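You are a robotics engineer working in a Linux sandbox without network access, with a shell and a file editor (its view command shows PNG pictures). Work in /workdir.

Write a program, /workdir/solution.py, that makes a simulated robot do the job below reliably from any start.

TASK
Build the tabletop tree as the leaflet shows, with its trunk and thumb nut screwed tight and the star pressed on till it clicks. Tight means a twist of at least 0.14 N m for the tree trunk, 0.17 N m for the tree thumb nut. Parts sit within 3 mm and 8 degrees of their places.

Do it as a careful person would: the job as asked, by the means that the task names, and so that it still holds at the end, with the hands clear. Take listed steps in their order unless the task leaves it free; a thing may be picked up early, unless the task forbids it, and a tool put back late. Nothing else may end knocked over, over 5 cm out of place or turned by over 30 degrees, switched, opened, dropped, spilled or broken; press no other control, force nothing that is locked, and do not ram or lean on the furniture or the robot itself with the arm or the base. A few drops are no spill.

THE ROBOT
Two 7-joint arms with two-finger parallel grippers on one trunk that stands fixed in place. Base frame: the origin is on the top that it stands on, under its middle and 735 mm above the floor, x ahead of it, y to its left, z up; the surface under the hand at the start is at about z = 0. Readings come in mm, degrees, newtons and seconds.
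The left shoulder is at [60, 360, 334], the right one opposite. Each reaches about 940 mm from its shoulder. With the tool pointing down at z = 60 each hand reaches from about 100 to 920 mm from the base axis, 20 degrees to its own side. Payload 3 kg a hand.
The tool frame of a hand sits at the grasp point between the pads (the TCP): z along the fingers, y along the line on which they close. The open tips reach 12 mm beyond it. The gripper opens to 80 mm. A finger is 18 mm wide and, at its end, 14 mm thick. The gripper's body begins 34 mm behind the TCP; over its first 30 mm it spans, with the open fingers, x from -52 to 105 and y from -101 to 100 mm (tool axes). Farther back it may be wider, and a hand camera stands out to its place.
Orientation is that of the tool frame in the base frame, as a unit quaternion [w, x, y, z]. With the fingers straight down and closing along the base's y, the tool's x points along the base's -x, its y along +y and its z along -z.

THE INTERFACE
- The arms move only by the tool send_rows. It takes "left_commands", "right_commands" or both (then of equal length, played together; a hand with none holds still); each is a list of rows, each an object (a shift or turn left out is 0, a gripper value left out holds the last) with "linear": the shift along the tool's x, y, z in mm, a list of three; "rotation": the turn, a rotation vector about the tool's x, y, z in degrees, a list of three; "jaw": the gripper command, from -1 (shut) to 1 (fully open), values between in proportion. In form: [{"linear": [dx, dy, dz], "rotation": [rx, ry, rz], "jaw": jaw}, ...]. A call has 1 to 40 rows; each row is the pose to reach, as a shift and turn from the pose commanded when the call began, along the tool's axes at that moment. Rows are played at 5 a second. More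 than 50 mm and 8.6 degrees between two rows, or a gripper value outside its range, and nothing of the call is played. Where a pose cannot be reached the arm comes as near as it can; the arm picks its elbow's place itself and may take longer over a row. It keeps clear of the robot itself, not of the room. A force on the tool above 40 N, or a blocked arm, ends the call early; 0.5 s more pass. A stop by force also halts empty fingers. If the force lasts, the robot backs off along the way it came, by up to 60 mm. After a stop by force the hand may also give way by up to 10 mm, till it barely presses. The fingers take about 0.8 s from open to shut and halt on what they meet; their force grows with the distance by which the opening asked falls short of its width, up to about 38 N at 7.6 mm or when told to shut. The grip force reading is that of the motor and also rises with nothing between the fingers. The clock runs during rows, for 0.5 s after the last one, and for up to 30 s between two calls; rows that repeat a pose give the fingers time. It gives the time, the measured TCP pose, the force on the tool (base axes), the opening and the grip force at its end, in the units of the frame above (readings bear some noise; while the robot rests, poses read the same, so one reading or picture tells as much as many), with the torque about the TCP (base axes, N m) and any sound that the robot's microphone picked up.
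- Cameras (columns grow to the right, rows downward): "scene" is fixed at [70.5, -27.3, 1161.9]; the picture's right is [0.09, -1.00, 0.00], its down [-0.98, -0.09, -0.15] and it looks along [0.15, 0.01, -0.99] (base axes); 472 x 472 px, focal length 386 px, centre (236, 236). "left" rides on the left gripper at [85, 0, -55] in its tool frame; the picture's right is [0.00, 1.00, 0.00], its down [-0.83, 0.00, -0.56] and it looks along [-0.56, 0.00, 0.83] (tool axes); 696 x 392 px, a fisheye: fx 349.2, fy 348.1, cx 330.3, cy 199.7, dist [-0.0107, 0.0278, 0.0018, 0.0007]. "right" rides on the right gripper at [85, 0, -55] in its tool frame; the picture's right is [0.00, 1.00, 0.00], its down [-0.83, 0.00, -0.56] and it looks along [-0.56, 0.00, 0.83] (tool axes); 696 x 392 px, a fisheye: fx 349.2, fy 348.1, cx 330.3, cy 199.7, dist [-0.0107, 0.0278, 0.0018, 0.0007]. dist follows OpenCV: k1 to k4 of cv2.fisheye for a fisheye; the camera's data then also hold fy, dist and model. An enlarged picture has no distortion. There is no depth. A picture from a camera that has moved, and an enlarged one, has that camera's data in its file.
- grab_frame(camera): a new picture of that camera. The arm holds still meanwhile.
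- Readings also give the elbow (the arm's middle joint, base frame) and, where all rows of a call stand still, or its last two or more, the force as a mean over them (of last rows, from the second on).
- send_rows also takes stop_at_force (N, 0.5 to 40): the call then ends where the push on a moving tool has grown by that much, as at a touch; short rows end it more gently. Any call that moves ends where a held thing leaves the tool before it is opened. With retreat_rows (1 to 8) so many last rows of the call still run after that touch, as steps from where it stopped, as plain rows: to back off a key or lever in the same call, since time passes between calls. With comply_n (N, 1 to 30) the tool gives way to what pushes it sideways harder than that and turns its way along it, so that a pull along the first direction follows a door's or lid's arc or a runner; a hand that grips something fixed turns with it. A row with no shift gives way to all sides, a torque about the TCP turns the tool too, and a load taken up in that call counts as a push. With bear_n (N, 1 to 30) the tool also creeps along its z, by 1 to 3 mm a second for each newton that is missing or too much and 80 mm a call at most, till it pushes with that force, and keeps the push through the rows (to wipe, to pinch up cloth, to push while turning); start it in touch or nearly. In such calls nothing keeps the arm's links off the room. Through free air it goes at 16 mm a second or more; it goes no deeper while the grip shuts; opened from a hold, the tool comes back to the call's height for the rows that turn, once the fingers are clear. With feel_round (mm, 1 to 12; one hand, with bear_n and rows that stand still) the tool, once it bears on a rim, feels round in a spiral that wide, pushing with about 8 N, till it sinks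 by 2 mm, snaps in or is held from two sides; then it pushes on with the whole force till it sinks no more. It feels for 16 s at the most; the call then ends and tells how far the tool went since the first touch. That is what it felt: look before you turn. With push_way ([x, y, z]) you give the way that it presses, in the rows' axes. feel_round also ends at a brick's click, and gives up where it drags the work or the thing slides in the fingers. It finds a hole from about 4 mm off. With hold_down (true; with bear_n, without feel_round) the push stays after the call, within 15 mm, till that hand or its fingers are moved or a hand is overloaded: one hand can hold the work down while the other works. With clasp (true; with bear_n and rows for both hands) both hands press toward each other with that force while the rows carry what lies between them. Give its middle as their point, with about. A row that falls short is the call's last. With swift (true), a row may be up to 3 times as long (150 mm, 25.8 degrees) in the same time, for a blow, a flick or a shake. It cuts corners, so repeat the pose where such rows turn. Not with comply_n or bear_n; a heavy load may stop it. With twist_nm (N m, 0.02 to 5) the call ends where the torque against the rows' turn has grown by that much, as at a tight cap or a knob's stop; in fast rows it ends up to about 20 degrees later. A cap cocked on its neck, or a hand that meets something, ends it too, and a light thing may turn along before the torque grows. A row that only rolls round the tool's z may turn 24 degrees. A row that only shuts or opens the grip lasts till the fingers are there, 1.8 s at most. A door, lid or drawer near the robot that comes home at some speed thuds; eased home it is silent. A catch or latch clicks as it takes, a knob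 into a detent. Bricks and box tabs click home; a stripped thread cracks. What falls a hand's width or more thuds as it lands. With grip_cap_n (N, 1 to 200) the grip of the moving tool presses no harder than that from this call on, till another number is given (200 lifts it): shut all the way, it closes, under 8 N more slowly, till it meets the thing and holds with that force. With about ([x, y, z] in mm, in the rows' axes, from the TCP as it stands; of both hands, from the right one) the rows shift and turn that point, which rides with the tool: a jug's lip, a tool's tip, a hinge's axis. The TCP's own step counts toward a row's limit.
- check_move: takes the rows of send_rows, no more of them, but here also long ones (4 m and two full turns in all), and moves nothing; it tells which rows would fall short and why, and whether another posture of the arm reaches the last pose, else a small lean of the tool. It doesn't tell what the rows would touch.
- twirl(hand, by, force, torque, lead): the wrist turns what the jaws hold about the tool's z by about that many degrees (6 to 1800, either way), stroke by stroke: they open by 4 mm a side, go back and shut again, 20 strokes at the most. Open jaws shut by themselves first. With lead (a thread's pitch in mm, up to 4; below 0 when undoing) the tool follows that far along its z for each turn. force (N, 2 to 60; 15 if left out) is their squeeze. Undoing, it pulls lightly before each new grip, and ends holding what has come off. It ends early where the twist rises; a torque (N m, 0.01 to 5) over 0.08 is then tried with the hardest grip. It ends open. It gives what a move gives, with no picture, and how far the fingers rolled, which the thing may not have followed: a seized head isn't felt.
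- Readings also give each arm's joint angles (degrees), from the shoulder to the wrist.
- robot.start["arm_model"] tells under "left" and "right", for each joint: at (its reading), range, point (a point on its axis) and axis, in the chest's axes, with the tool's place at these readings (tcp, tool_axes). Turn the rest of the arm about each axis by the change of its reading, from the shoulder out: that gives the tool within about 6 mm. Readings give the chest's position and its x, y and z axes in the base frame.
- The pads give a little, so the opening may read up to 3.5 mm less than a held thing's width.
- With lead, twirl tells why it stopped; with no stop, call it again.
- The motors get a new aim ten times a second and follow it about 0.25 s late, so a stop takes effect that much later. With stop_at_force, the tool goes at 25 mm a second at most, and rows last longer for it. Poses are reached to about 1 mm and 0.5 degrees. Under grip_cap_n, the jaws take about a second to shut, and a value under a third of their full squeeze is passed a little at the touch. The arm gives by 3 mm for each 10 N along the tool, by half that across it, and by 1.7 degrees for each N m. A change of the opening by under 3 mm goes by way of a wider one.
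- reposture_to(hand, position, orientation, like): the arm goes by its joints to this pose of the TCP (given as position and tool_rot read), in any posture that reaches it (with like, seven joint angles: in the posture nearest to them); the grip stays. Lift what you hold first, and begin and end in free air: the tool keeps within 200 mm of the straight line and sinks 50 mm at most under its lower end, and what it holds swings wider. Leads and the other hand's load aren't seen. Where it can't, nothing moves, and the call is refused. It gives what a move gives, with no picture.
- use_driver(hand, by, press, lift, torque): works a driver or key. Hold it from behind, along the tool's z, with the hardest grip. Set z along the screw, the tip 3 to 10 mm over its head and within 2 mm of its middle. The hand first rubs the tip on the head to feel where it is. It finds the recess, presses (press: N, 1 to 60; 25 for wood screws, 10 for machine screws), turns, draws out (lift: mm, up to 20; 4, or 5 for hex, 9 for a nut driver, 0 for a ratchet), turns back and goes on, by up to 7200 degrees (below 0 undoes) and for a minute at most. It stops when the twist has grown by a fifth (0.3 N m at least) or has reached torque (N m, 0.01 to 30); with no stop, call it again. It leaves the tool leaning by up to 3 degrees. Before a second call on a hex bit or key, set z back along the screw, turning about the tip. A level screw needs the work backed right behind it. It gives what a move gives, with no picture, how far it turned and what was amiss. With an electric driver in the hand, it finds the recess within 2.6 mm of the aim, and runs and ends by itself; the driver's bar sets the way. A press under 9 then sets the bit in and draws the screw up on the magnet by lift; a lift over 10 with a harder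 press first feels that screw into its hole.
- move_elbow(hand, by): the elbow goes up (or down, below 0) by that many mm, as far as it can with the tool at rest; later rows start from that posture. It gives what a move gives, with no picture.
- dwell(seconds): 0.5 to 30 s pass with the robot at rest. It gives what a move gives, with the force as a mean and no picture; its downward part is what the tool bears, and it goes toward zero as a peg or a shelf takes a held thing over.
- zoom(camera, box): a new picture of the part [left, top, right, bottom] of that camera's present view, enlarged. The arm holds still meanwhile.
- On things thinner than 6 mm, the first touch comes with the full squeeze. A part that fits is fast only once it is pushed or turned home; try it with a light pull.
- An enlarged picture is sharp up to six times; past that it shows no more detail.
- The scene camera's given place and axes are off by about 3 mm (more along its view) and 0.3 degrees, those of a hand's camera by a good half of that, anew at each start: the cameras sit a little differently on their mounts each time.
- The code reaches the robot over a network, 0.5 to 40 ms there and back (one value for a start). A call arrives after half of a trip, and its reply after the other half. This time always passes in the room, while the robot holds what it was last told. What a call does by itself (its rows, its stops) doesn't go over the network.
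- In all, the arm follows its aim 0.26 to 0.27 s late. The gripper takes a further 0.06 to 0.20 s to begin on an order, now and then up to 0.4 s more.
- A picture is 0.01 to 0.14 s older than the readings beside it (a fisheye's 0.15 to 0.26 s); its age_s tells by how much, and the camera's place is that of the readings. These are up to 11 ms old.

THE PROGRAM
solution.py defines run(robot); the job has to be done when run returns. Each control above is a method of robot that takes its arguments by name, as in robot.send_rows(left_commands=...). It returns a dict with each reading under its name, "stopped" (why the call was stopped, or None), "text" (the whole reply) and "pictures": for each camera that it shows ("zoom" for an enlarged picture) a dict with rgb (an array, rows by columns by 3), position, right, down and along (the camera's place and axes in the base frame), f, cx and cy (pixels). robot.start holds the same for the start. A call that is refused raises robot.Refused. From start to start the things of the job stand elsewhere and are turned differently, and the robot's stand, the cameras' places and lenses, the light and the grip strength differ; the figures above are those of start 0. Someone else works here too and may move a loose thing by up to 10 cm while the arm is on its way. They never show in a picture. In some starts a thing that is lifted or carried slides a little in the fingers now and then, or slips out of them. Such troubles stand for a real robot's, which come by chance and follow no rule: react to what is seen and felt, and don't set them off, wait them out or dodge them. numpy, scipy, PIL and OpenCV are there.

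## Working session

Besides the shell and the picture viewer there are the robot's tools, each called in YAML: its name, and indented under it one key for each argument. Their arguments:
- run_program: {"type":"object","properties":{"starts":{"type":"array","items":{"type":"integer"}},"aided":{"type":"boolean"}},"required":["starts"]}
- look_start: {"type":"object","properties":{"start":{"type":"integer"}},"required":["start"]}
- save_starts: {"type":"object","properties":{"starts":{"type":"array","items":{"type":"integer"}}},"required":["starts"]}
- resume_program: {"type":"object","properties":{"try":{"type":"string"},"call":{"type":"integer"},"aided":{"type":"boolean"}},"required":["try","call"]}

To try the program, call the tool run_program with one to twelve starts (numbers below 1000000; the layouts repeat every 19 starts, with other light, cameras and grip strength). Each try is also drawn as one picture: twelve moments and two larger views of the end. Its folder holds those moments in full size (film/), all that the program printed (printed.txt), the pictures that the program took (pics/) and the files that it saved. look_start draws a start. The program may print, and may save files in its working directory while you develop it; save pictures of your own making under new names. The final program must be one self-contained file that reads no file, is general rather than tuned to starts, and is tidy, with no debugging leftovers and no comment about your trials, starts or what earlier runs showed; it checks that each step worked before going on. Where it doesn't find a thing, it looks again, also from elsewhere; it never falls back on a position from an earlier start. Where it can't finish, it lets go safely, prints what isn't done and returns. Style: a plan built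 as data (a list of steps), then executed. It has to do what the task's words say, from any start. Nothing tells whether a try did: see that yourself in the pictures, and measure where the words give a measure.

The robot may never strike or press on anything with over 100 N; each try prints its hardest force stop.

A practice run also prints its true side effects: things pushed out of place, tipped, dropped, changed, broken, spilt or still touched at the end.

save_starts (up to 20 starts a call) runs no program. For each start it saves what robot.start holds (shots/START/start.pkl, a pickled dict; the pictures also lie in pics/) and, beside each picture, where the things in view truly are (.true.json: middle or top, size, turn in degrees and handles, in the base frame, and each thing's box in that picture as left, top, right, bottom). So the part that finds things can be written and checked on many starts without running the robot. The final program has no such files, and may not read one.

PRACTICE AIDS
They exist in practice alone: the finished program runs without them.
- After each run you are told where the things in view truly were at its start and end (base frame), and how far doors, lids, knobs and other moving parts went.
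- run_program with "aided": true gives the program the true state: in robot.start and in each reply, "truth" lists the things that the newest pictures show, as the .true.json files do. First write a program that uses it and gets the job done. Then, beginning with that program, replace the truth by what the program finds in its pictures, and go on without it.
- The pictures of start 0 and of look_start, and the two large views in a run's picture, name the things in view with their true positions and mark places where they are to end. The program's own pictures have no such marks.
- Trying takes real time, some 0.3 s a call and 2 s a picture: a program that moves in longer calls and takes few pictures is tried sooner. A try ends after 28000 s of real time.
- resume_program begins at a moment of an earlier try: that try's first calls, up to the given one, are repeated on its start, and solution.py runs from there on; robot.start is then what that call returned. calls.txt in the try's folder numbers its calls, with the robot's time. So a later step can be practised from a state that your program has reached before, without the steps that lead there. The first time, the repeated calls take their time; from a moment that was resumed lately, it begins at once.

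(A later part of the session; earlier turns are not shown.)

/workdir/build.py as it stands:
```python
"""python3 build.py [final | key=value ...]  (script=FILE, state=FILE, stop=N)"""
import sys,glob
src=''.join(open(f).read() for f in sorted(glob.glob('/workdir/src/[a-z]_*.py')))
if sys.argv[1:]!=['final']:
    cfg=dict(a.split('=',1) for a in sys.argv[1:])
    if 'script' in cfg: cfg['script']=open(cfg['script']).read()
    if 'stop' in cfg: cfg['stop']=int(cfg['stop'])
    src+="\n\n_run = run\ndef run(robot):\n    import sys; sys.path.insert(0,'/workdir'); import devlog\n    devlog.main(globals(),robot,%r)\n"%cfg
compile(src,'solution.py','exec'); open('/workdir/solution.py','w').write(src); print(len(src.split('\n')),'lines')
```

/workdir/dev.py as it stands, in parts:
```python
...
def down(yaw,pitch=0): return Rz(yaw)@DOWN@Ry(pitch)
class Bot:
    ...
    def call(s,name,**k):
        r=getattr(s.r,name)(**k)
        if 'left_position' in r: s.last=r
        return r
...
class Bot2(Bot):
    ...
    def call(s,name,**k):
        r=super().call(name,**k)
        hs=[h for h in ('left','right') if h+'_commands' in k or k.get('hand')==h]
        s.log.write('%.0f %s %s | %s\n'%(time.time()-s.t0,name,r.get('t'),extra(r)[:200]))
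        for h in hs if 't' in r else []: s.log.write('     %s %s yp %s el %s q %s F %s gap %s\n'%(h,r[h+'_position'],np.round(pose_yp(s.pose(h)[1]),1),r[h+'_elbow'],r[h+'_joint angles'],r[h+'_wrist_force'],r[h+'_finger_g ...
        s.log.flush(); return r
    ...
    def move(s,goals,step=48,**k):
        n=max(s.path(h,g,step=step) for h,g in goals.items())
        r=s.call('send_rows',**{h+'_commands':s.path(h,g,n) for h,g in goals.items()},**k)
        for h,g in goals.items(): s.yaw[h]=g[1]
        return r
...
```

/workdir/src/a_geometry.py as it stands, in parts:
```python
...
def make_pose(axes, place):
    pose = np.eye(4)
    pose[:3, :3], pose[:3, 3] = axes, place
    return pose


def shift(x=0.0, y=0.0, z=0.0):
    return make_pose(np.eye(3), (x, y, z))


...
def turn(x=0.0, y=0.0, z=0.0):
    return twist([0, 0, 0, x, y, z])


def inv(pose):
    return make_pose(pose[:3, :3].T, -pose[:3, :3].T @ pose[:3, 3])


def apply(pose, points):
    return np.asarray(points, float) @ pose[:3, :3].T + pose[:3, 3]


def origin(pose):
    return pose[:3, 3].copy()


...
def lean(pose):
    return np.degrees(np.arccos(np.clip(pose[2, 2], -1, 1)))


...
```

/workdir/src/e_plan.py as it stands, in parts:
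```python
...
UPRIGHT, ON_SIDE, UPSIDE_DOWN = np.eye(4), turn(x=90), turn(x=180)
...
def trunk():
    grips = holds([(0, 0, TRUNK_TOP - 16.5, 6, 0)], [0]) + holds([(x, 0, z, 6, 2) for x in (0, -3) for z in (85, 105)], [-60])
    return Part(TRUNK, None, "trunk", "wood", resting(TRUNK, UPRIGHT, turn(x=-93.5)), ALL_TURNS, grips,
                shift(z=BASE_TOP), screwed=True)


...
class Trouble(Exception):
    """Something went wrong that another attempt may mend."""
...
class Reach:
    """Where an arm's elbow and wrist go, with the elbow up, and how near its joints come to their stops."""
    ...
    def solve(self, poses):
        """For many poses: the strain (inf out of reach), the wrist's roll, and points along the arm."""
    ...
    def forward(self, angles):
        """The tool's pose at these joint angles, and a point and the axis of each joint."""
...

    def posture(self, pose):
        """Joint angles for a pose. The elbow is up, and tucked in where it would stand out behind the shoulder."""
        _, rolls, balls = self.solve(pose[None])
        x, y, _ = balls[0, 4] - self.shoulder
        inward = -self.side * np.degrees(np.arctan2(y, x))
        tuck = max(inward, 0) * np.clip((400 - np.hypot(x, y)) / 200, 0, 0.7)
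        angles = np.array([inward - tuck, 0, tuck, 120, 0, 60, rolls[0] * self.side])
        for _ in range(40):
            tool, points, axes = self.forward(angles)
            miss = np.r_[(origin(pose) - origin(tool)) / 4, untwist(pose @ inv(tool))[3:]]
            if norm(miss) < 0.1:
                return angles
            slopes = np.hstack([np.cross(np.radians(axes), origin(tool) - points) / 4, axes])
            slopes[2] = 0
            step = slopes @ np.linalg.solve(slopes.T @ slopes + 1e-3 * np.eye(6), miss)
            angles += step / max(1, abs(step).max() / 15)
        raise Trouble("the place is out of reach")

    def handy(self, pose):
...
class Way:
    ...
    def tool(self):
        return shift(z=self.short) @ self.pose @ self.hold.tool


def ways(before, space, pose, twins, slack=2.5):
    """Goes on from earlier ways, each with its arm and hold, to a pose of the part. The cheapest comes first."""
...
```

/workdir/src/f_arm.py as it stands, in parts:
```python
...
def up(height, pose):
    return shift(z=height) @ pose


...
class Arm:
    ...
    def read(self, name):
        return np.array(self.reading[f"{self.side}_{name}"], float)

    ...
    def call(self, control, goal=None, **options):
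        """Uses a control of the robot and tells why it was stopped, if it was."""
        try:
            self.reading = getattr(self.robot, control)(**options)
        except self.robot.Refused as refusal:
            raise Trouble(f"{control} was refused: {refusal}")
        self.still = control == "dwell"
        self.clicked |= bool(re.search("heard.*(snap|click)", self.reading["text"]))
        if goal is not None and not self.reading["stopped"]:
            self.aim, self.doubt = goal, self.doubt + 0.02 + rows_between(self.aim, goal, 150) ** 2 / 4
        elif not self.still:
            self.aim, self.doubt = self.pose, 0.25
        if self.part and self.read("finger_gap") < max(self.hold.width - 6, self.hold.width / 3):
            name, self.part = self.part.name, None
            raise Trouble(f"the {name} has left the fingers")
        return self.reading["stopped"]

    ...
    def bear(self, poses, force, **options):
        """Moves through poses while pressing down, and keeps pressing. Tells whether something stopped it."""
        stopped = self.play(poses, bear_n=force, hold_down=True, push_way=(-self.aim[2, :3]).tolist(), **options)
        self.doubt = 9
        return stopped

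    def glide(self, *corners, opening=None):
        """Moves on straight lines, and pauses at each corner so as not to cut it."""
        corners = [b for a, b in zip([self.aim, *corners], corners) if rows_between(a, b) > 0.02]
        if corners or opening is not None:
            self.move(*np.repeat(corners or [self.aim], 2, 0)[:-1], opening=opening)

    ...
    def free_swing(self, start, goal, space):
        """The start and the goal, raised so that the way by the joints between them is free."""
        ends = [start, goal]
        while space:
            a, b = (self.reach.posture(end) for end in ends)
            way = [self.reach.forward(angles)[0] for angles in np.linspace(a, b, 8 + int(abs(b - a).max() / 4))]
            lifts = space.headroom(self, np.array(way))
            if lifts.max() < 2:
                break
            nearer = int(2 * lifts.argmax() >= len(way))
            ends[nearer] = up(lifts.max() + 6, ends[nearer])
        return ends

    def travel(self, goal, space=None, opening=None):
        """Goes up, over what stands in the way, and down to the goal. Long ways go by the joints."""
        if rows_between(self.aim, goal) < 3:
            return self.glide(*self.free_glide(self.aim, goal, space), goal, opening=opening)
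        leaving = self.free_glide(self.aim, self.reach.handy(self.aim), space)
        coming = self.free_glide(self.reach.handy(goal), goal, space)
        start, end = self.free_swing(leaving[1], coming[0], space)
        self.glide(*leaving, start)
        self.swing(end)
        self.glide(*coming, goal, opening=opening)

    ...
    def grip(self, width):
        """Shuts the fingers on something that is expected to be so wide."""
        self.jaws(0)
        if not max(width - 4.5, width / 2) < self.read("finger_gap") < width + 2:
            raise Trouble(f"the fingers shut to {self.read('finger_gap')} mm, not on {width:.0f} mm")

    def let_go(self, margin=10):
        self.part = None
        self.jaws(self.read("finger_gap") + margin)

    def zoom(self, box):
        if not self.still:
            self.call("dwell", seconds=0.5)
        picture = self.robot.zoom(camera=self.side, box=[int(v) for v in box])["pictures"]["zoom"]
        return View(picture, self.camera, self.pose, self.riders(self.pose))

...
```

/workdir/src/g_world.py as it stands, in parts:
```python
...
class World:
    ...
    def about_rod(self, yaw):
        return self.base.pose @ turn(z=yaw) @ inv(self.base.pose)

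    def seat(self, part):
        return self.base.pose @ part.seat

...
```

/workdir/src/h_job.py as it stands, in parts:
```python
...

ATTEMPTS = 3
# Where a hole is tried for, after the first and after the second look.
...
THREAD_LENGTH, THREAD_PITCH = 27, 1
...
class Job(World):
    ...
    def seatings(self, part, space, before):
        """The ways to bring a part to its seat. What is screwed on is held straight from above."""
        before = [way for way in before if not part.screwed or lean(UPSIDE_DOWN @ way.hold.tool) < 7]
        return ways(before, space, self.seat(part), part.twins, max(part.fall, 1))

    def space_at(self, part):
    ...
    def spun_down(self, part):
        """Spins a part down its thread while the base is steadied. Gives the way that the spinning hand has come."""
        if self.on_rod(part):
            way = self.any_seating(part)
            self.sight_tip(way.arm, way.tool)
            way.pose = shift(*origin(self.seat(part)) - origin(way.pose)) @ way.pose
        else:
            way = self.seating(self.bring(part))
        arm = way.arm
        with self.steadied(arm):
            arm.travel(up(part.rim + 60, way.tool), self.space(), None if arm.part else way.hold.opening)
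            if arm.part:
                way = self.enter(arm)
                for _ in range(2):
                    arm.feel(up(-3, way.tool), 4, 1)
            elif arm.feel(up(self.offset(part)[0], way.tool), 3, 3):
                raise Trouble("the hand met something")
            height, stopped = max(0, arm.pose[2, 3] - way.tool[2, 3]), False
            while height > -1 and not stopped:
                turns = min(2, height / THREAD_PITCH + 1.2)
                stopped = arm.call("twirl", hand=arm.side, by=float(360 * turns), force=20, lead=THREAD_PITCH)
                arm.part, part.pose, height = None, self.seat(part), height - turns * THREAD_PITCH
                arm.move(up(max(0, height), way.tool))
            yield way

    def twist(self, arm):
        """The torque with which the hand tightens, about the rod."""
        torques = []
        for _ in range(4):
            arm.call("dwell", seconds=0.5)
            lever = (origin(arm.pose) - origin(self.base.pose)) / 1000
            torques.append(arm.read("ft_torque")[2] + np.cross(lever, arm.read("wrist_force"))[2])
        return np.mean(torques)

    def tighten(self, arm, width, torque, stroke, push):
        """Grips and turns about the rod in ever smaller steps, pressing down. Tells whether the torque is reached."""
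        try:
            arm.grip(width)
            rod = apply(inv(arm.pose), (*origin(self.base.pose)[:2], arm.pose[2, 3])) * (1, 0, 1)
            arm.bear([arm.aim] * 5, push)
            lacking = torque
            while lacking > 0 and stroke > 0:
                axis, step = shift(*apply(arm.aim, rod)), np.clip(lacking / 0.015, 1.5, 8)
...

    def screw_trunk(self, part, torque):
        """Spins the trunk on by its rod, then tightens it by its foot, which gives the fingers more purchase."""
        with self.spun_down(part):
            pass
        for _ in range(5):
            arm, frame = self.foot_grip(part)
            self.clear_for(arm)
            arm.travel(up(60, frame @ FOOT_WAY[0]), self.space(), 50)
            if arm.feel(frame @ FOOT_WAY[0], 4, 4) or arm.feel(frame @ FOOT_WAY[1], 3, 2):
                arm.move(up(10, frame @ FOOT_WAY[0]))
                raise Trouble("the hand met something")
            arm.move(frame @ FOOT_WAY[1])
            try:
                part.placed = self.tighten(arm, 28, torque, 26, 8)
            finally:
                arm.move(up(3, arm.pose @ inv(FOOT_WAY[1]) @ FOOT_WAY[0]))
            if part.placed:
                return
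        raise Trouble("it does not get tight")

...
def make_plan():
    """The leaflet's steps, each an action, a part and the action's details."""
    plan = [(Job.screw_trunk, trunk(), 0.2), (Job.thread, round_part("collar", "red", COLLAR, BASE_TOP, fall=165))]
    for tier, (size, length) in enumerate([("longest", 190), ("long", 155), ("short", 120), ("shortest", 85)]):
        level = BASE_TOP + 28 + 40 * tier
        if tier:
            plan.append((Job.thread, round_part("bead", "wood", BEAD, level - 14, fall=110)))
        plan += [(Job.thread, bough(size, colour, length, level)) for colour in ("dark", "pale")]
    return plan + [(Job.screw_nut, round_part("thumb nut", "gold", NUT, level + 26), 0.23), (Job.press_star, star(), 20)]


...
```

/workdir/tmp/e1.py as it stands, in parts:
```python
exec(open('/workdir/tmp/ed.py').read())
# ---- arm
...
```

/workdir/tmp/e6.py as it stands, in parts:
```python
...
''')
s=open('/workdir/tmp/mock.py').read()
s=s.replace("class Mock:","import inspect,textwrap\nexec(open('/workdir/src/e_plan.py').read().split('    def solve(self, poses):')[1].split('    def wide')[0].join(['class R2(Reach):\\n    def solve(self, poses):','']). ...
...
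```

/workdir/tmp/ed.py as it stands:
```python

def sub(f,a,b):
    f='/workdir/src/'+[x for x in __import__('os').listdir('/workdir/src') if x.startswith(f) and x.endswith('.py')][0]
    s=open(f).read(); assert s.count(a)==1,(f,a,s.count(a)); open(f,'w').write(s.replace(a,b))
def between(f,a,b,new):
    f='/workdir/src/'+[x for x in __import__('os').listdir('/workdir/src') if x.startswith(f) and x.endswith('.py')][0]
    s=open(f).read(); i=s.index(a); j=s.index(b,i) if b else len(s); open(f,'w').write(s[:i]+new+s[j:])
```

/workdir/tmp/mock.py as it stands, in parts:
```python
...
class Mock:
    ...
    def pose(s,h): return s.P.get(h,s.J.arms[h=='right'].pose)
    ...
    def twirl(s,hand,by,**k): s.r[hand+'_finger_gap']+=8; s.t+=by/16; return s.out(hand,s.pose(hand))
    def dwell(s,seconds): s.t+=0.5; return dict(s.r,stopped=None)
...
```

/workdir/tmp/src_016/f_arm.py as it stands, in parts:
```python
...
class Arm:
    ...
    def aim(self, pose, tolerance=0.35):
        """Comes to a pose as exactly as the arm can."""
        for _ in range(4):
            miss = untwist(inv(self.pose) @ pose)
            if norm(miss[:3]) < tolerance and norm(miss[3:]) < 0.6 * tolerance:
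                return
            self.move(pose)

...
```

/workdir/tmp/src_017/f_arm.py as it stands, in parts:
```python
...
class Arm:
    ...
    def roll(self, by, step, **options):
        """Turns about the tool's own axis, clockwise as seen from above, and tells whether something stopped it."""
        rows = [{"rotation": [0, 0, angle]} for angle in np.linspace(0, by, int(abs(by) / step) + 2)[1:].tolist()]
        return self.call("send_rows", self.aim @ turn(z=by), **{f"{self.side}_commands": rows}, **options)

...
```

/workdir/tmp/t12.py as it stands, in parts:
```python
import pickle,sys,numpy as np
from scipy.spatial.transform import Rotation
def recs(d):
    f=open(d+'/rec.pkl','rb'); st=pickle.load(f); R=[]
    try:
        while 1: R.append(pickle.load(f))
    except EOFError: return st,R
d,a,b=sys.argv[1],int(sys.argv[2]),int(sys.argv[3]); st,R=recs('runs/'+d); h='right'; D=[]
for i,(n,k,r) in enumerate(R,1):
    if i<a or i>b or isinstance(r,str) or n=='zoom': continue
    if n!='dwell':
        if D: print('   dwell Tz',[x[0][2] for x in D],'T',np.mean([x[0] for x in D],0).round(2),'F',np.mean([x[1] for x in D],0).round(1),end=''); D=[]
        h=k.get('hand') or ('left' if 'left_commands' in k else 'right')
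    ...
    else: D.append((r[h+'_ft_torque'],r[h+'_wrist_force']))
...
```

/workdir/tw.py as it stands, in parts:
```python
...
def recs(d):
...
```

```bash
cd /workdir; cat tw.py; cat > tmp/t15.py <<'E'
exec(open('/workdir/tw.py').read())
import glob
for d in sorted(glob.glob('runs/020_*')):
    st2,R=recs(d); out=[]
    reach={s:Reach(st2['arm_model'][s],st2['chest position']) for s in('left','right')}
    for i,(n,k,r) in enumerate(R,1):
        if isinstance(r,str) or n in('zoom','dwell'): continue
        h=k.get('hand') or ('left' if 'left_commands' in k else 'right')
        P=make_pose(Rotation.from_quat(np.roll(r[h+'_tool_rot'],-1)).as_matrix(),r[h+'_position'])
        out.append((round(reach[h].solve(P[None])[2][0,-1,2]-r[h+'_elbow'][2]),i,round(r[h+'_joint angles'][2])))
    s=np.array([o[0] for o in out]); print(d,len(s),np.percentile(s,[50,90,98]),sorted(out)[::-1][:6])
E
python3 tmp/t15.py; for s in 59 83 126 149 55 100; do grep -o "tyaw [-0-9.]*" runs/020_start$s/log.txt | tr '\n' ' '; echo; done; grep -h -o "the torque against.*" runs/020_start59/log.txt | head -2; python3 - <<'E'
exec(open('/workdir/tw.py').read())
st,R=recs('runs/020_start59'); print(R[131][2]['stopped'])
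E
```

```text
exec(open('/workdir/tv.py').read().replace('[a-e]','[a-z]'))
st=pickle.load(open('shots/0/start.pkl','rb'))
class Rb: start=st
def world(s):
    plan=make_plan(); J=Job(Rb(),[p[1] for p in plan]); P,base,leaf,F=layout(s)
    for a,b in zip(J.parts,P): a.pose=b.pose
    J.base.pose=base.pose; J.fixtures.append(leaf); J.floor=F
    return J
def recs(d):
    f=open(d+'/rec.pkl','rb'); st=pickle.load(f); R=[]
    try:
        while 1: R.append(pickle.load(f))
    except EOFError: return st,R
class Run:
    def __init__(s,d,state=None):
        s.d=d; s.st,s.R=recs(d); s.C=camsof(s.st)
        S=s.S=pickle.load(open(sorted(glob.glob(d+'/state*.pkl'),key=os.path.getmtime)[-1] if state is None else f'{d}/state{state}.pkl','rb'))
        for h,(f,w) in zip(('left','right'),S['fix']): s.C[h].fix,s.C[h].wood=f,w
        s.pic=dict(zip([i for i,r in enumerate(s.R,1) if r[0]=='zoom'],sorted(glob.glob(d+'/pics/*_zoom.png'),key=lambda f:int(os.path.basename(f).split('_')[0]))))
    def view(s,i):
        h=s.R[i-1][1]['camera']; r=next(x[2] for x in s.R[i-1::-1] if h+'_position' in x[2]); T=rd(r,h); v=View(loadpic(s.pic[i]),s.C[h],T,[Thing(fingers(round(r[h+'_finger_gap'])),T)]); v.truth={t['name']:t for t in s.R[i-1][2].get('truth') or []}; return v
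    def recal(s):
        for h in s.C:
            ids=[i for i in s.pic if s.R[i-1][1]['camera']==h and s.R[i-1][1]['box'][1]==262][:2]
            a=Arm.__new__(Arm); a.camera=s.C[h]; it=iter(ids); a.zoom=lambda box:s.view(next(it)); a.calibrate()
        return s
runs/020_start100 615 [0. 3. 6.] [(16, 495, 42), (13, 492, 42), (8, 253, 26), (8, 252, 26), (8, 251, 27), (8, 250, 28)]
runs/020_start126 382 [0. 2. 3.] [(5, 264, 13), (5, 30, 13), (5, 26, 13), (5, 25, 13), (4, 247, 13), (4, 66, 6)]
runs/020_start149 388 [0. 3. 5.] [(6, 123, 3), (5, 681, 4), (5, 653, 14), (5, 514, 13), (5, 513, 13), (5, 124, 3)]
runs/020_start19 52 [  2.   18.7 206. ] [(208, 70, 70), (206, 78, 70), (206, 77, 70), (206, 76, 70), (206, 69, 74), (20, 68, 44)]
runs/020_start55 472 [1.   3.   9.16] [(275, 688, 102), (269, 689, 107), (223, 690, 99), (211, 695, 102), (88, 696, 83), (79, 697, 86)]
runs/020_start56 55 [  1.   10.6 208. ] [(208, 79, 73), (208, 73, 73), (208, 72, 74), (203, 81, 73), (203, 80, 73), (13, 71, 44)]
runs/020_start59 385 [1. 3. 4.] [(5, 669, 11), (5, 668, 11), (5, 667, 11), (5, 330, 4), (5, 265, 13), (5, 142, 10)]
runs/020_start83 377 [0. 3. 4.] [(5, 239, 13), (5, 30, 13), (5, 26, 13), (4, 687, 2), (4, 539, 11), (4, 534, 11)]
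tyaw -90.0 tyaw -89.0 tyaw -85.0 
tyaw -90.0 tyaw -90.0 tyaw -89.0 
tyaw -90.0 tyaw -84.0 tyaw -74.0 
tyaw -90.0 tyaw -86.0 tyaw -80.0 
tyaw -90.0 tyaw -91.0 tyaw -91.0 tyaw -91.0 tyaw -91.0 tyaw -91.0 tyaw -91.0 tyaw -91.0 tyaw -91.0 tyaw -91.0 tyaw -91.0 tyaw -91.0 
tyaw -90.0 tyaw -90.0 tyaw -90.0 tyaw -90.0 tyaw -90.0 tyaw -90.0 tyaw -90.0 tyaw -90.0 tyaw -90.0 tyaw -91.0 tyaw -91.0 tyaw -91.0 tyaw -90.0 
stopped in row 3 (right hand): the torque grew by the amount asked; the commanded pose is now the measured one
```

```bash
cd /workdir; grep -n -e STEP -e PRINT -e sight_tip runs/020_start126/log.txt | cut -c1-150; python3 tmp/t12.py 020_start126 70 260 | cut -c1-62 | awk 'NF' | head -64 | paste - - 
```

```text
1:   2     0 STEP 0 trunk (after call 0)
59: 259    80 sight_tip [cpu 2.4] base [419.8  40.5  22.8] y0.0 err [-0.2  0.5 -4.2] yaw -90.0 tilt 0.0/0 tyaw -90.0 agr [0.36, 0.21] trunk err [ 37.8
269:1539   444 PRINT trunk: it does not get tight
315:1667   502 sight_tip [cpu 2.4] base [420.7  41.5  22.6] y0.0 err [-0.3  0.5 -4.4] yaw 84.0 tilt 0.0/0 tyaw -84.0 agr [0.44, 0.26] trunk err [-0.3 
518:2589   813 PRINT trunk: it does not get tight
564:2728   880 sight_tip [cpu 2.6] base [419.8  41.   22.9] y0.0 err [-0.2 -0.  -4.1] yaw 74.0 tilt 0.0/0 tyaw -74.0 agr [0.49, 0.29] trunk err [-0.2 
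770:3344  1184 PRINT trunk: it does not get tight
776:3352  1192 PRINT Not done: trunk, collar, longest dark bough, longest pale bough, bead, long dark bough, long pale bough, bead, short dark bough, 
 70 tw yaw 179.8 [419.5, 39.9, 220.2] Tz -0.01 g 12.0 	 72 tw yaw 179.4 [419.6, 39.9, 217.8] Tz 0.02 g 12.1 
 88 se yaw -30.2 [423.5, 46.9, 59.3] Tz 0.02 g 26.8 	 89 se yaw -30.3 [423.6, 46.9, 59.2] Tz -0.03 g 26.7 
 90 se yaw -37.9 [424.8, 46.2, 58.9] Tz 0.05 g 26.8    dwell T	 95 se yaw -45.8 [425.5, 45.2, 58.6] Tz 0.16 g 26.8    dwell T
 100 se yaw -51.6 [426.3, 44.8, 58.6] Tz 0.12 g 26.8    dwell 	 105 se yaw -54.5 [426.7, 44.7, 58.6] Tz -0.12 g 26.8 ST   dwe
 110 se yaw -54.4 [426.6, 44.7, 58.5] Tz 0.01 g 40.9 	 121 se yaw -105.1 [427.0, 38.7, 59.3] Tz 0.02 g 27.0 
 122 se yaw -105.1 [427.0, 38.8, 59.3] Tz -0.03 g 27.0 	 123 se yaw -105.4 [427.3, 38.9, 59.3] Tz 0.0 g 27.0 ST   dwel
 128 se yaw -106.0 [427.3, 38.8, 59.3] Tz -0.1 g 27.0 ST   dwe	 133 se yaw -106.9 [427.3, 38.6, 59.3] Tz -0.15 g 27.0 ST   dw
 138 se yaw -107.5 [427.5, 38.5, 59.3] Tz -0.05 g 27.0 ST   dw	 143 se yaw -107.3 [427.3, 38.6, 59.2] Tz -0.04 g 40.7 
 149 se yaw -120.1 [427.1, 36.9, 58.8] Tz 0.01 g 26.8 	 150 se yaw -120.1 [427.1, 36.9, 58.7] Tz -0.07 g 26.8 
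 151 se yaw -122.6 [427.4, 36.2, 58.8] Tz -0.11 g 26.8 ST   dw	 156 se yaw -123.3 [427.5, 36.1, 58.7] Tz -0.07 g 26.8 ST   dw
 161 se yaw -124.1 [427.6, 36.0, 58.6] Tz -0.08 g 26.8 ST   dw	 166 se yaw -125.0 [427.6, 35.9, 58.5] Tz -0.07 g 26.8 ST   dw
 171 se yaw -124.4 [427.6, 36.0, 58.4] Tz -0.01 g 40.7 	 181 se yaw -45.2 [425.7, 45.7, 59.3] Tz 0.0 g 26.9 
 182 se yaw -45.0 [425.7, 45.7, 59.2] Tz 0.08 g 26.9 	 183 se yaw -46.0 [425.7, 46.0, 59.2] Tz -0.07 g 26.9 ST   dwe
 188 se yaw -47.3 [426.0, 46.2, 58.8] Tz -0.16 g 26.6 ST   dwe	 193 se yaw -52.7 [427.1, 46.1, 58.5] Tz -0.05 g 26.6 ST   dwe
 198 se yaw -53.1 [427.0, 46.4, 58.4] Tz -0.06 g 26.6 ST   dwe	 203 se yaw -53.2 [427.0, 46.2, 58.4] Tz 0.01 g 40.8 
 214 se yaw -89.9 [426.1, 40.7, 60.1] Tz -0.04 g 26.8 	 215 se yaw -89.8 [426.2, 40.7, 60.1] Tz 0.0 g 26.8 
 216 se yaw -90.3 [426.3, 40.7, 60.0] Tz -0.07 g 26.9 ST   dwe	 221 se yaw -90.9 [426.3, 40.8, 59.9] Tz -0.05 g 26.9 ST   dwe
 226 se yaw -91.9 [426.5, 40.7, 59.8] Tz -0.06 g 27.0 ST   dwe	 231 se yaw -92.7 [426.8, 40.6, 59.8] Tz -0.06 g 26.9 ST   dwe
 236 se yaw -92.7 [426.8, 40.6, 59.8] Tz 0.03 g 41.0    dwell 	
```

```bash
cd /workdir; cp -r src tmp/src_020b; cat > tmp/e30.py <<'E'
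exec(open('/workdir/tmp/ed.py').read())
between('e','    def posture(self, pose):','        for _ in range(40):','''    def usual(self, pose):
        """Rough joint angles for a pose. The elbow is up, and tucked in where it would stand out behind the shoulder."""
        _, rolls, balls = self.solve(pose[None])
        x, y, _ = balls[0, 4] - self.shoulder
        inward = -self.side * np.degrees(np.arctan2(y, x))
        tuck = max(inward, 0) * np.clip((400 - np.hypot(x, y)) / 200, 0, 0.7)
        return np.array([inward - tuck, 0, tuck, 120, 0, 60, rolls[0] * self.side])

    def posture(self, pose, near=None):
        """Joint angles for a pose: near the given ones if there are such, else the usual ones."""
        angles = self.usual(pose) if near is None else np.array(near)
''')
sub('e','''        raise Trouble("the place is out of reach")
''','''        if near is None:
            raise Trouble("the place is out of reach")
        return self.posture(pose)
''')
sub('f','''            a, b = (self.reach.posture(end) for end in ends)
''','''            a, b = self.reach.posture(ends[0], self.read("joint angles")), self.reach.posture(ends[1])
''')
sub('f','''        except self.robot.Refused as refusal:
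            raise Trouble''','''        except self.robot.Refused as refusal:
            self.reading = self.robot.dwell(seconds=0.5)
            self.aim = self.pose
            raise Trouble''')
sub('f','''    def travel(self, goal, space=None, opening=None):
        """Goes up, over what stands in the way, and down to the goal. Long ways go by the joints."""
''','''    def raise_elbow(self):
        sag = self.reach.solve(self.aim[None])[2][0, -1, 2] - self.read("elbow")[2]
        if sag > 60:
            with contextlib.suppress(Trouble):
                self.call("move_elbow", hand=self.side, by=float(sag))

    def travel(self, goal, space=None, opening=None):
        """Goes up, over what stands in the way, and down to the goal. Long ways go by the joints."""
        self.raise_elbow()
''')
sub('f','''    def zoom(self, box):''','''    def twirl(self, by, lead):
        """Spins what is between the fingers and leaves it, then rolls back. Tells whether the twist stopped it."""
        wrist, self.part = self.read("joint angles")[6], None
        try:
            return self.call("twirl", hand=self.side, by=by, force=20, lead=lead)
        except Trouble:
            self.let_go()
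            raise
        finally:
            back = self.reach.side * (self.read("joint angles")[6] - wrist)
            self.glide(*(self.aim @ turn(z=angle) for angle in np.linspace(0, back, 3)))

    def zoom(self, box):''')
sub('h','''        """The ways to bring a part to its seat. What is screwed on is held straight from above."""
        before = [way for way in before if not part.screwed or lean(UPSIDE_DOWN @ way.hold.tool) < 7]
        return ways(before, space, self.seat(part), part.twins, max(part.fall, 1))
''','''        """The ways to bring a part to its seat. What is screwed on is held from above, with the wrist wound back."""
        before = [way for way in before if not part.screwed or lean(UPSIDE_DOWN @ way.hold.tool) < 7]
        found = ways(before, space, self.seat(part), part.twins, max(part.fall, 1))
        return [replace(way, pose=self.about_rod(90 * part.screwed) @ way.pose) for way in found]
''')
between('h','            height, stopped = max(0, arm.pose','    def screw_trunk','''            height, stopped = max(0, arm.pose[2, 3] - way.tool[2, 3]), False
            part.pose = up(height, self.seat(part))
            while height > -1.2 and not stopped:
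                stopped = arm.twirl(350, THREAD_PITCH)
                height -= THREAD_PITCH * 350 / 360
                arm.move(up(max(0, height), way.tool))
            part.pose = self.seat(part)
            yield way

    def tighten(self, arm, width, torque, stroke, push):
        """Grips and turns about the rod, pressing down. Tells whether the part stands fast against the torque, twice."""
        try:
            arm.grip(width)
            rod = apply(inv(arm.pose), (*origin(self.base.pose)[:2], arm.pose[2, 3])) * (1, 0, 1)
            for sweep in (stroke, 6):
                arm.bear([arm.aim] * 5, push)
                axis = shift(*apply(arm.aim, rod))
                poses = [axis @ turn(z=-angle) @ inv(axis) @ arm.aim for angle in np.arange(1.5, sweep + 1, 1.5)]
                if not arm.bear(poses, push, twist_nm=torque) or "torque" not in arm.reading["stopped"]:
                    return False
            return True
        finally:
            arm.let_go(14)

''')
sub('h','self.tighten(arm, 28, torque, 26, 8)','self.tighten(arm, 28, torque, 24, 12)')
sub('h','trunk(), 0.2)','trunk(), 0.25)')
sub('h','level + 26), 0.23)','level + 26), 0.28)')
E
python3 tmp/e30.py; cat tmp/mock.py | head -90
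```

```text
"""dry run with a kinematic robot and no vision: catches python errors, limits, wall and self contact"""
exec(open('/workdir/tw.py').read())
def follow(R,q,pose,n=3):
    for _ in range(n):
        T,p,a=R.forward(q); J=np.hstack([np.cross(np.radians(a),origin(T)-p)/4,a]).T
        e=np.r_[(origin(pose)-origin(T))/4,untwist(pose@inv(T))[3:]]
        if norm(e)<0.05: break
        d=J.T@np.linalg.solve(J@J.T+1e-3*np.eye(6),e); q=q+d/max(1,abs(d).max()/15)
    return q
RANGE=np.array(st['arm_model']['left']['range'])
def who():
    f=sys._getframe(); N=[]
    while f: N.append(f.f_code.co_name); f=f.f_back
    return '<'.join(n for n in N if n not in('who','note','check','send_rows','call','play','move','<module>','reposture_to','carry_out','__enter__','__exit__'))
class Mock:
    class Refused(Exception): pass
    def __init__(s):
        s.start=st; s.r={k:v for k,v in st.items() if k!='pictures'}; s.P={}; s.t=0; s.calls=0; s.J=None; s.q={h:np.array(st[h+'_joint angles']) for h in('left','right')}; s.worst={}; s.body={}; s.swings=0
    def note(s,key,v,extra=''):
        if v<s.worst.get(key,(1e9,))[0]: s.worst[key]=(round(float(v)),who()+' '+s.part+extra)
    def check(s,h,q):
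        a=s.J.arms[h=='right']; T,p,ax=a.reach.forward(q); s.q[h]=q
        m=np.minimum(q-RANGE[:,0],RANGE[:,1]-q); s.note('limit',m.min(),' j%d'%(m.argmin()+1))
        if h=='left': s.note('wall',s.wall-max(p[3,1]+55*abs(ax[3,1])+62,p[4,1]+60))
        s.body[h]=np.vstack([np.linspace(p[0],p[3],5),np.linspace(p[3],p[4],6),np.linspace(p[6]-107*T[:3,2],origin(T)-34*T[:3,2],5)])
        if len(s.body)==2 and 'hand_over' not in who(): s.note('arms',norm(s.body['left'][:,None]-s.body['right']).min())
        return T
    def out(s,h,P,stopped=None):
        s.calls+=1; s.t+=0.6; s.P[h]=P; r=dict(s.r); r[h+'_position']=origin(P).tolist(); r[h+'_tool_rot']=np.roll(Rotation.from_matrix(P[:3,:3]).as_quat(),1).tolist()
        r[h+'_joint angles']=s.q[h].tolist(); r[h+'_wrist_force']=[0,0,8*('press_star' in who())]; r[h+'_ft_torque']=[0,0,0.3]
        r['stopped']=stopped; r['text']='heard: snap'; s.r=r; return r
    def pose(s,h): return s.P.get(h,s.J.arms[h=='right'].pose)
    def send_rows(s,**k):
        h='left' if 'left_commands' in k else 'right'; R=k[h+'_commands']; P0=s.pose(h); assert 0<len(R)<=40; prev=P0; s.t+=0.2*len(R); a=s.J.arms[h=='right']
        for P in [P0@twist(r['linear']+r['rotation']) for r in R]:
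            d=untwist(inv(prev)@P); assert norm(d[:3])<50 and norm(d[3:])<8.6,d; prev=P
            T=s.check(h,follow(a.reach,s.q[h],P)); s.note('-miss',-norm(origin(T)-origin(P)))
        if 'jaw' in R[-1]:
            g=(R[-1]['jaw']+1)*40; f=sys._getframe(3); s.r[h+'_finger_gap']=f.f_locals['width'] if f.f_code.co_name=='grip' else g
        stop='x' if 'twist_nm' in k or (k.get('stop_at_force') and s.r[h+'_finger_gap']==0) else None
        return s.out(h,prev,stop)
    def reposture_to(s,hand,position,orientation,like):
        s.t+=3; s.swings+=1; a=s.J.arms[hand=='right']; T=np.array([s.check(hand,q) for q in np.linspace(s.q[hand],like,12)]); p=T[:,:3,3]
        s.note('-sink',p[:,2].min()-min(p[0,2],p[-1,2])); s.note('-bow',-norm(np.cross(p-p[0],unit(p[-1]-p[0]))).max())
        sp=s.J.space(); s.note('-air',-sp.headroom(a,T).max()); s.note('-hit',-sp.hand_lifts(T,[s.r[hand+'_finger_gap']]*12)[2].max().clip(0))
        return s.out(hand,make_pose(Rotation.from_quat(np.roll(orientation,-1)).as_matrix(),position))
    def twirl(s,hand,by,**k): s.r[hand+'_finger_gap']+=8; s.t+=by/16; return s.out(hand,s.pose(hand))
    def dwell(s,seconds): s.t+=0.5; return dict(s.r,stopped=None)
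Arm.look=lambda *a:None
World.sight=lambda s,arm,part,tool:s.stereo(arm,part,tool,12)
World.sight_tip=lambda s,arm,tool:s.stereo(arm,Thing(ROD_TIP if s.on_rod(s.parts[0]) else STUD,s.seat(s.parts[0])),tool,14,s.parts[0])
World.sight_held=lambda *a:None
BAD=set(map(int,os.environ.get('BAD','').split()))
def fr(s,part,*a):
    i=s.parts.index(part); part.pose=s.seat(part)
    if i in s.bad: s.bad.remove(i); part.pose=up(max(3,part.rim-27)*(i%2),part.pose@turn(z=20))
    return True
World.find_on_rod=fr
def lf(s,*a):
    print('   look_for')
    for p,pose in zip(s.parts,s.first):
        if p.pose is None and p not in [a.part for a in s.arms]: p.pose=pose
World.look_for=lf
Arm.zoom=lambda *a:None
if __name__=='__main__':
  for n in sys.argv[1:]:
    W=world(int(n)); plan=make_plan(); M=Mock(); J=M.J=Job(M,[p[1] for p in plan]); J.floor,J.fixtures,J.base=W.floor,W.fixtures,W.base; M.wall=J.base.pose[1,3]+695; J.bad=set(BAD)
    for a,b in zip(J.parts,W.parts): a.pose=b.pose
    if n=='17': p=J.parts[11]; p.pose=shift(139,63,0)@turn(z=-78)@p.rests[1]
    J.first=[p.pose for p in J.parts]
    t0=time.time(); print('layout',n); M.part='survey'
    for sv in SURVEYS: J.survey(sv)
    for step in plan:
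        M.part=step[1].name
        if not J.carry_out(*step): print('FAILED',step[1].name); step[1].placed=True; step[1].pose=J.seat(step[1])
    J.withdraw(); print('  sim %.0f'%M.t,'calls',M.calls,'swings',M.swings,'cpu %.0f'%(time.time()-t0))
    LIM={'limit':8,'wall':15,'arms':175,'-miss':-2,'-sink':-35,'-bow':-170,'-air':-15,'-hit':-1}
    print('  ',{k:v[0] for k,v in M.worst.items()})
    for k,v in M.worst.items():
        if v[0]<LIM[k]: print('    ',k,v,flush=True)
```

```bash
cd /workdir; grep -h END runs/020_*/log.txt; free -m; cat /sys/fs/cgroup/memory.max 2>/dev/null; df -h /workdir | tail -1; python3 - <<'E'
s=open('/workdir/tmp/mock.py').read()
s=s.replace("stop='x' if","stop='torque' if").replace("r['stopped']=stopped;","r[h+'_elbow']=s.J.arms[h=='right'].reach.forward(s.q[h])[1][3].tolist(); r['stopped']=stopped;")
open('/workdir/tmp/mock.py','w').write(s)
E
(python3 tmp/mock.py 0 > tmp/m0.txt 2>&1 &) ; python3 tmp/mock.py 18; sleep 20; cat tmp/m0.txt
```

```text
8042  1825 END cpu 247 rss 329
3352  1192 END cpu 114 rss 362
3367  1232 END cpu 110 rss 373
 569   156 END cpu 40 rss 311
4523  1385 END cpu 308 rss 387
 536   161 END cpu 40 rss 310
4174  1524 END cpu 109 rss 361
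3596  1264 END cpu 105 rss 354
               total        used        free      shared  buff/cache   available
Mem:            3984         218        3855          13          68        3766
Swap:              0           0           0
/dev/vda        252G  1.8G   80G   3% /
layout 18
  sim 1151 calls 474 swings 122 cpu 52
   {'limit': 7, '-sink': 0, '-bow': -96, '-air': -3, '-hit': 0, 'wall': 48, 'arms': 198, '-miss': 0}
     limit (7, 'jaws<grip<take<fetch<bring<thread shortest dark bough j7')
layout 0
  sim 1167 calls 484 swings 123 cpu 59
   {'limit': 6, '-sink': 0, '-bow': -107, '-air': -2, '-hit': 0, 'wall': 50, 'arms': 159, '-miss': 0}
     limit (6, 'feel<lower<slide<thread long dark bough j4')
     arms (159, 'glide<travel<stereo<<lambda><take<relocate<fetch<bring<thread shortest pale bough')
```

```bash
cd /workdir; rm -f tmp/abort* tmp/live/*; sed -i 's/^ATTEMPTS = 3/ATTEMPTS = 4/' src/h_job.py; python3 build.py
```

```text
1954 lines
```

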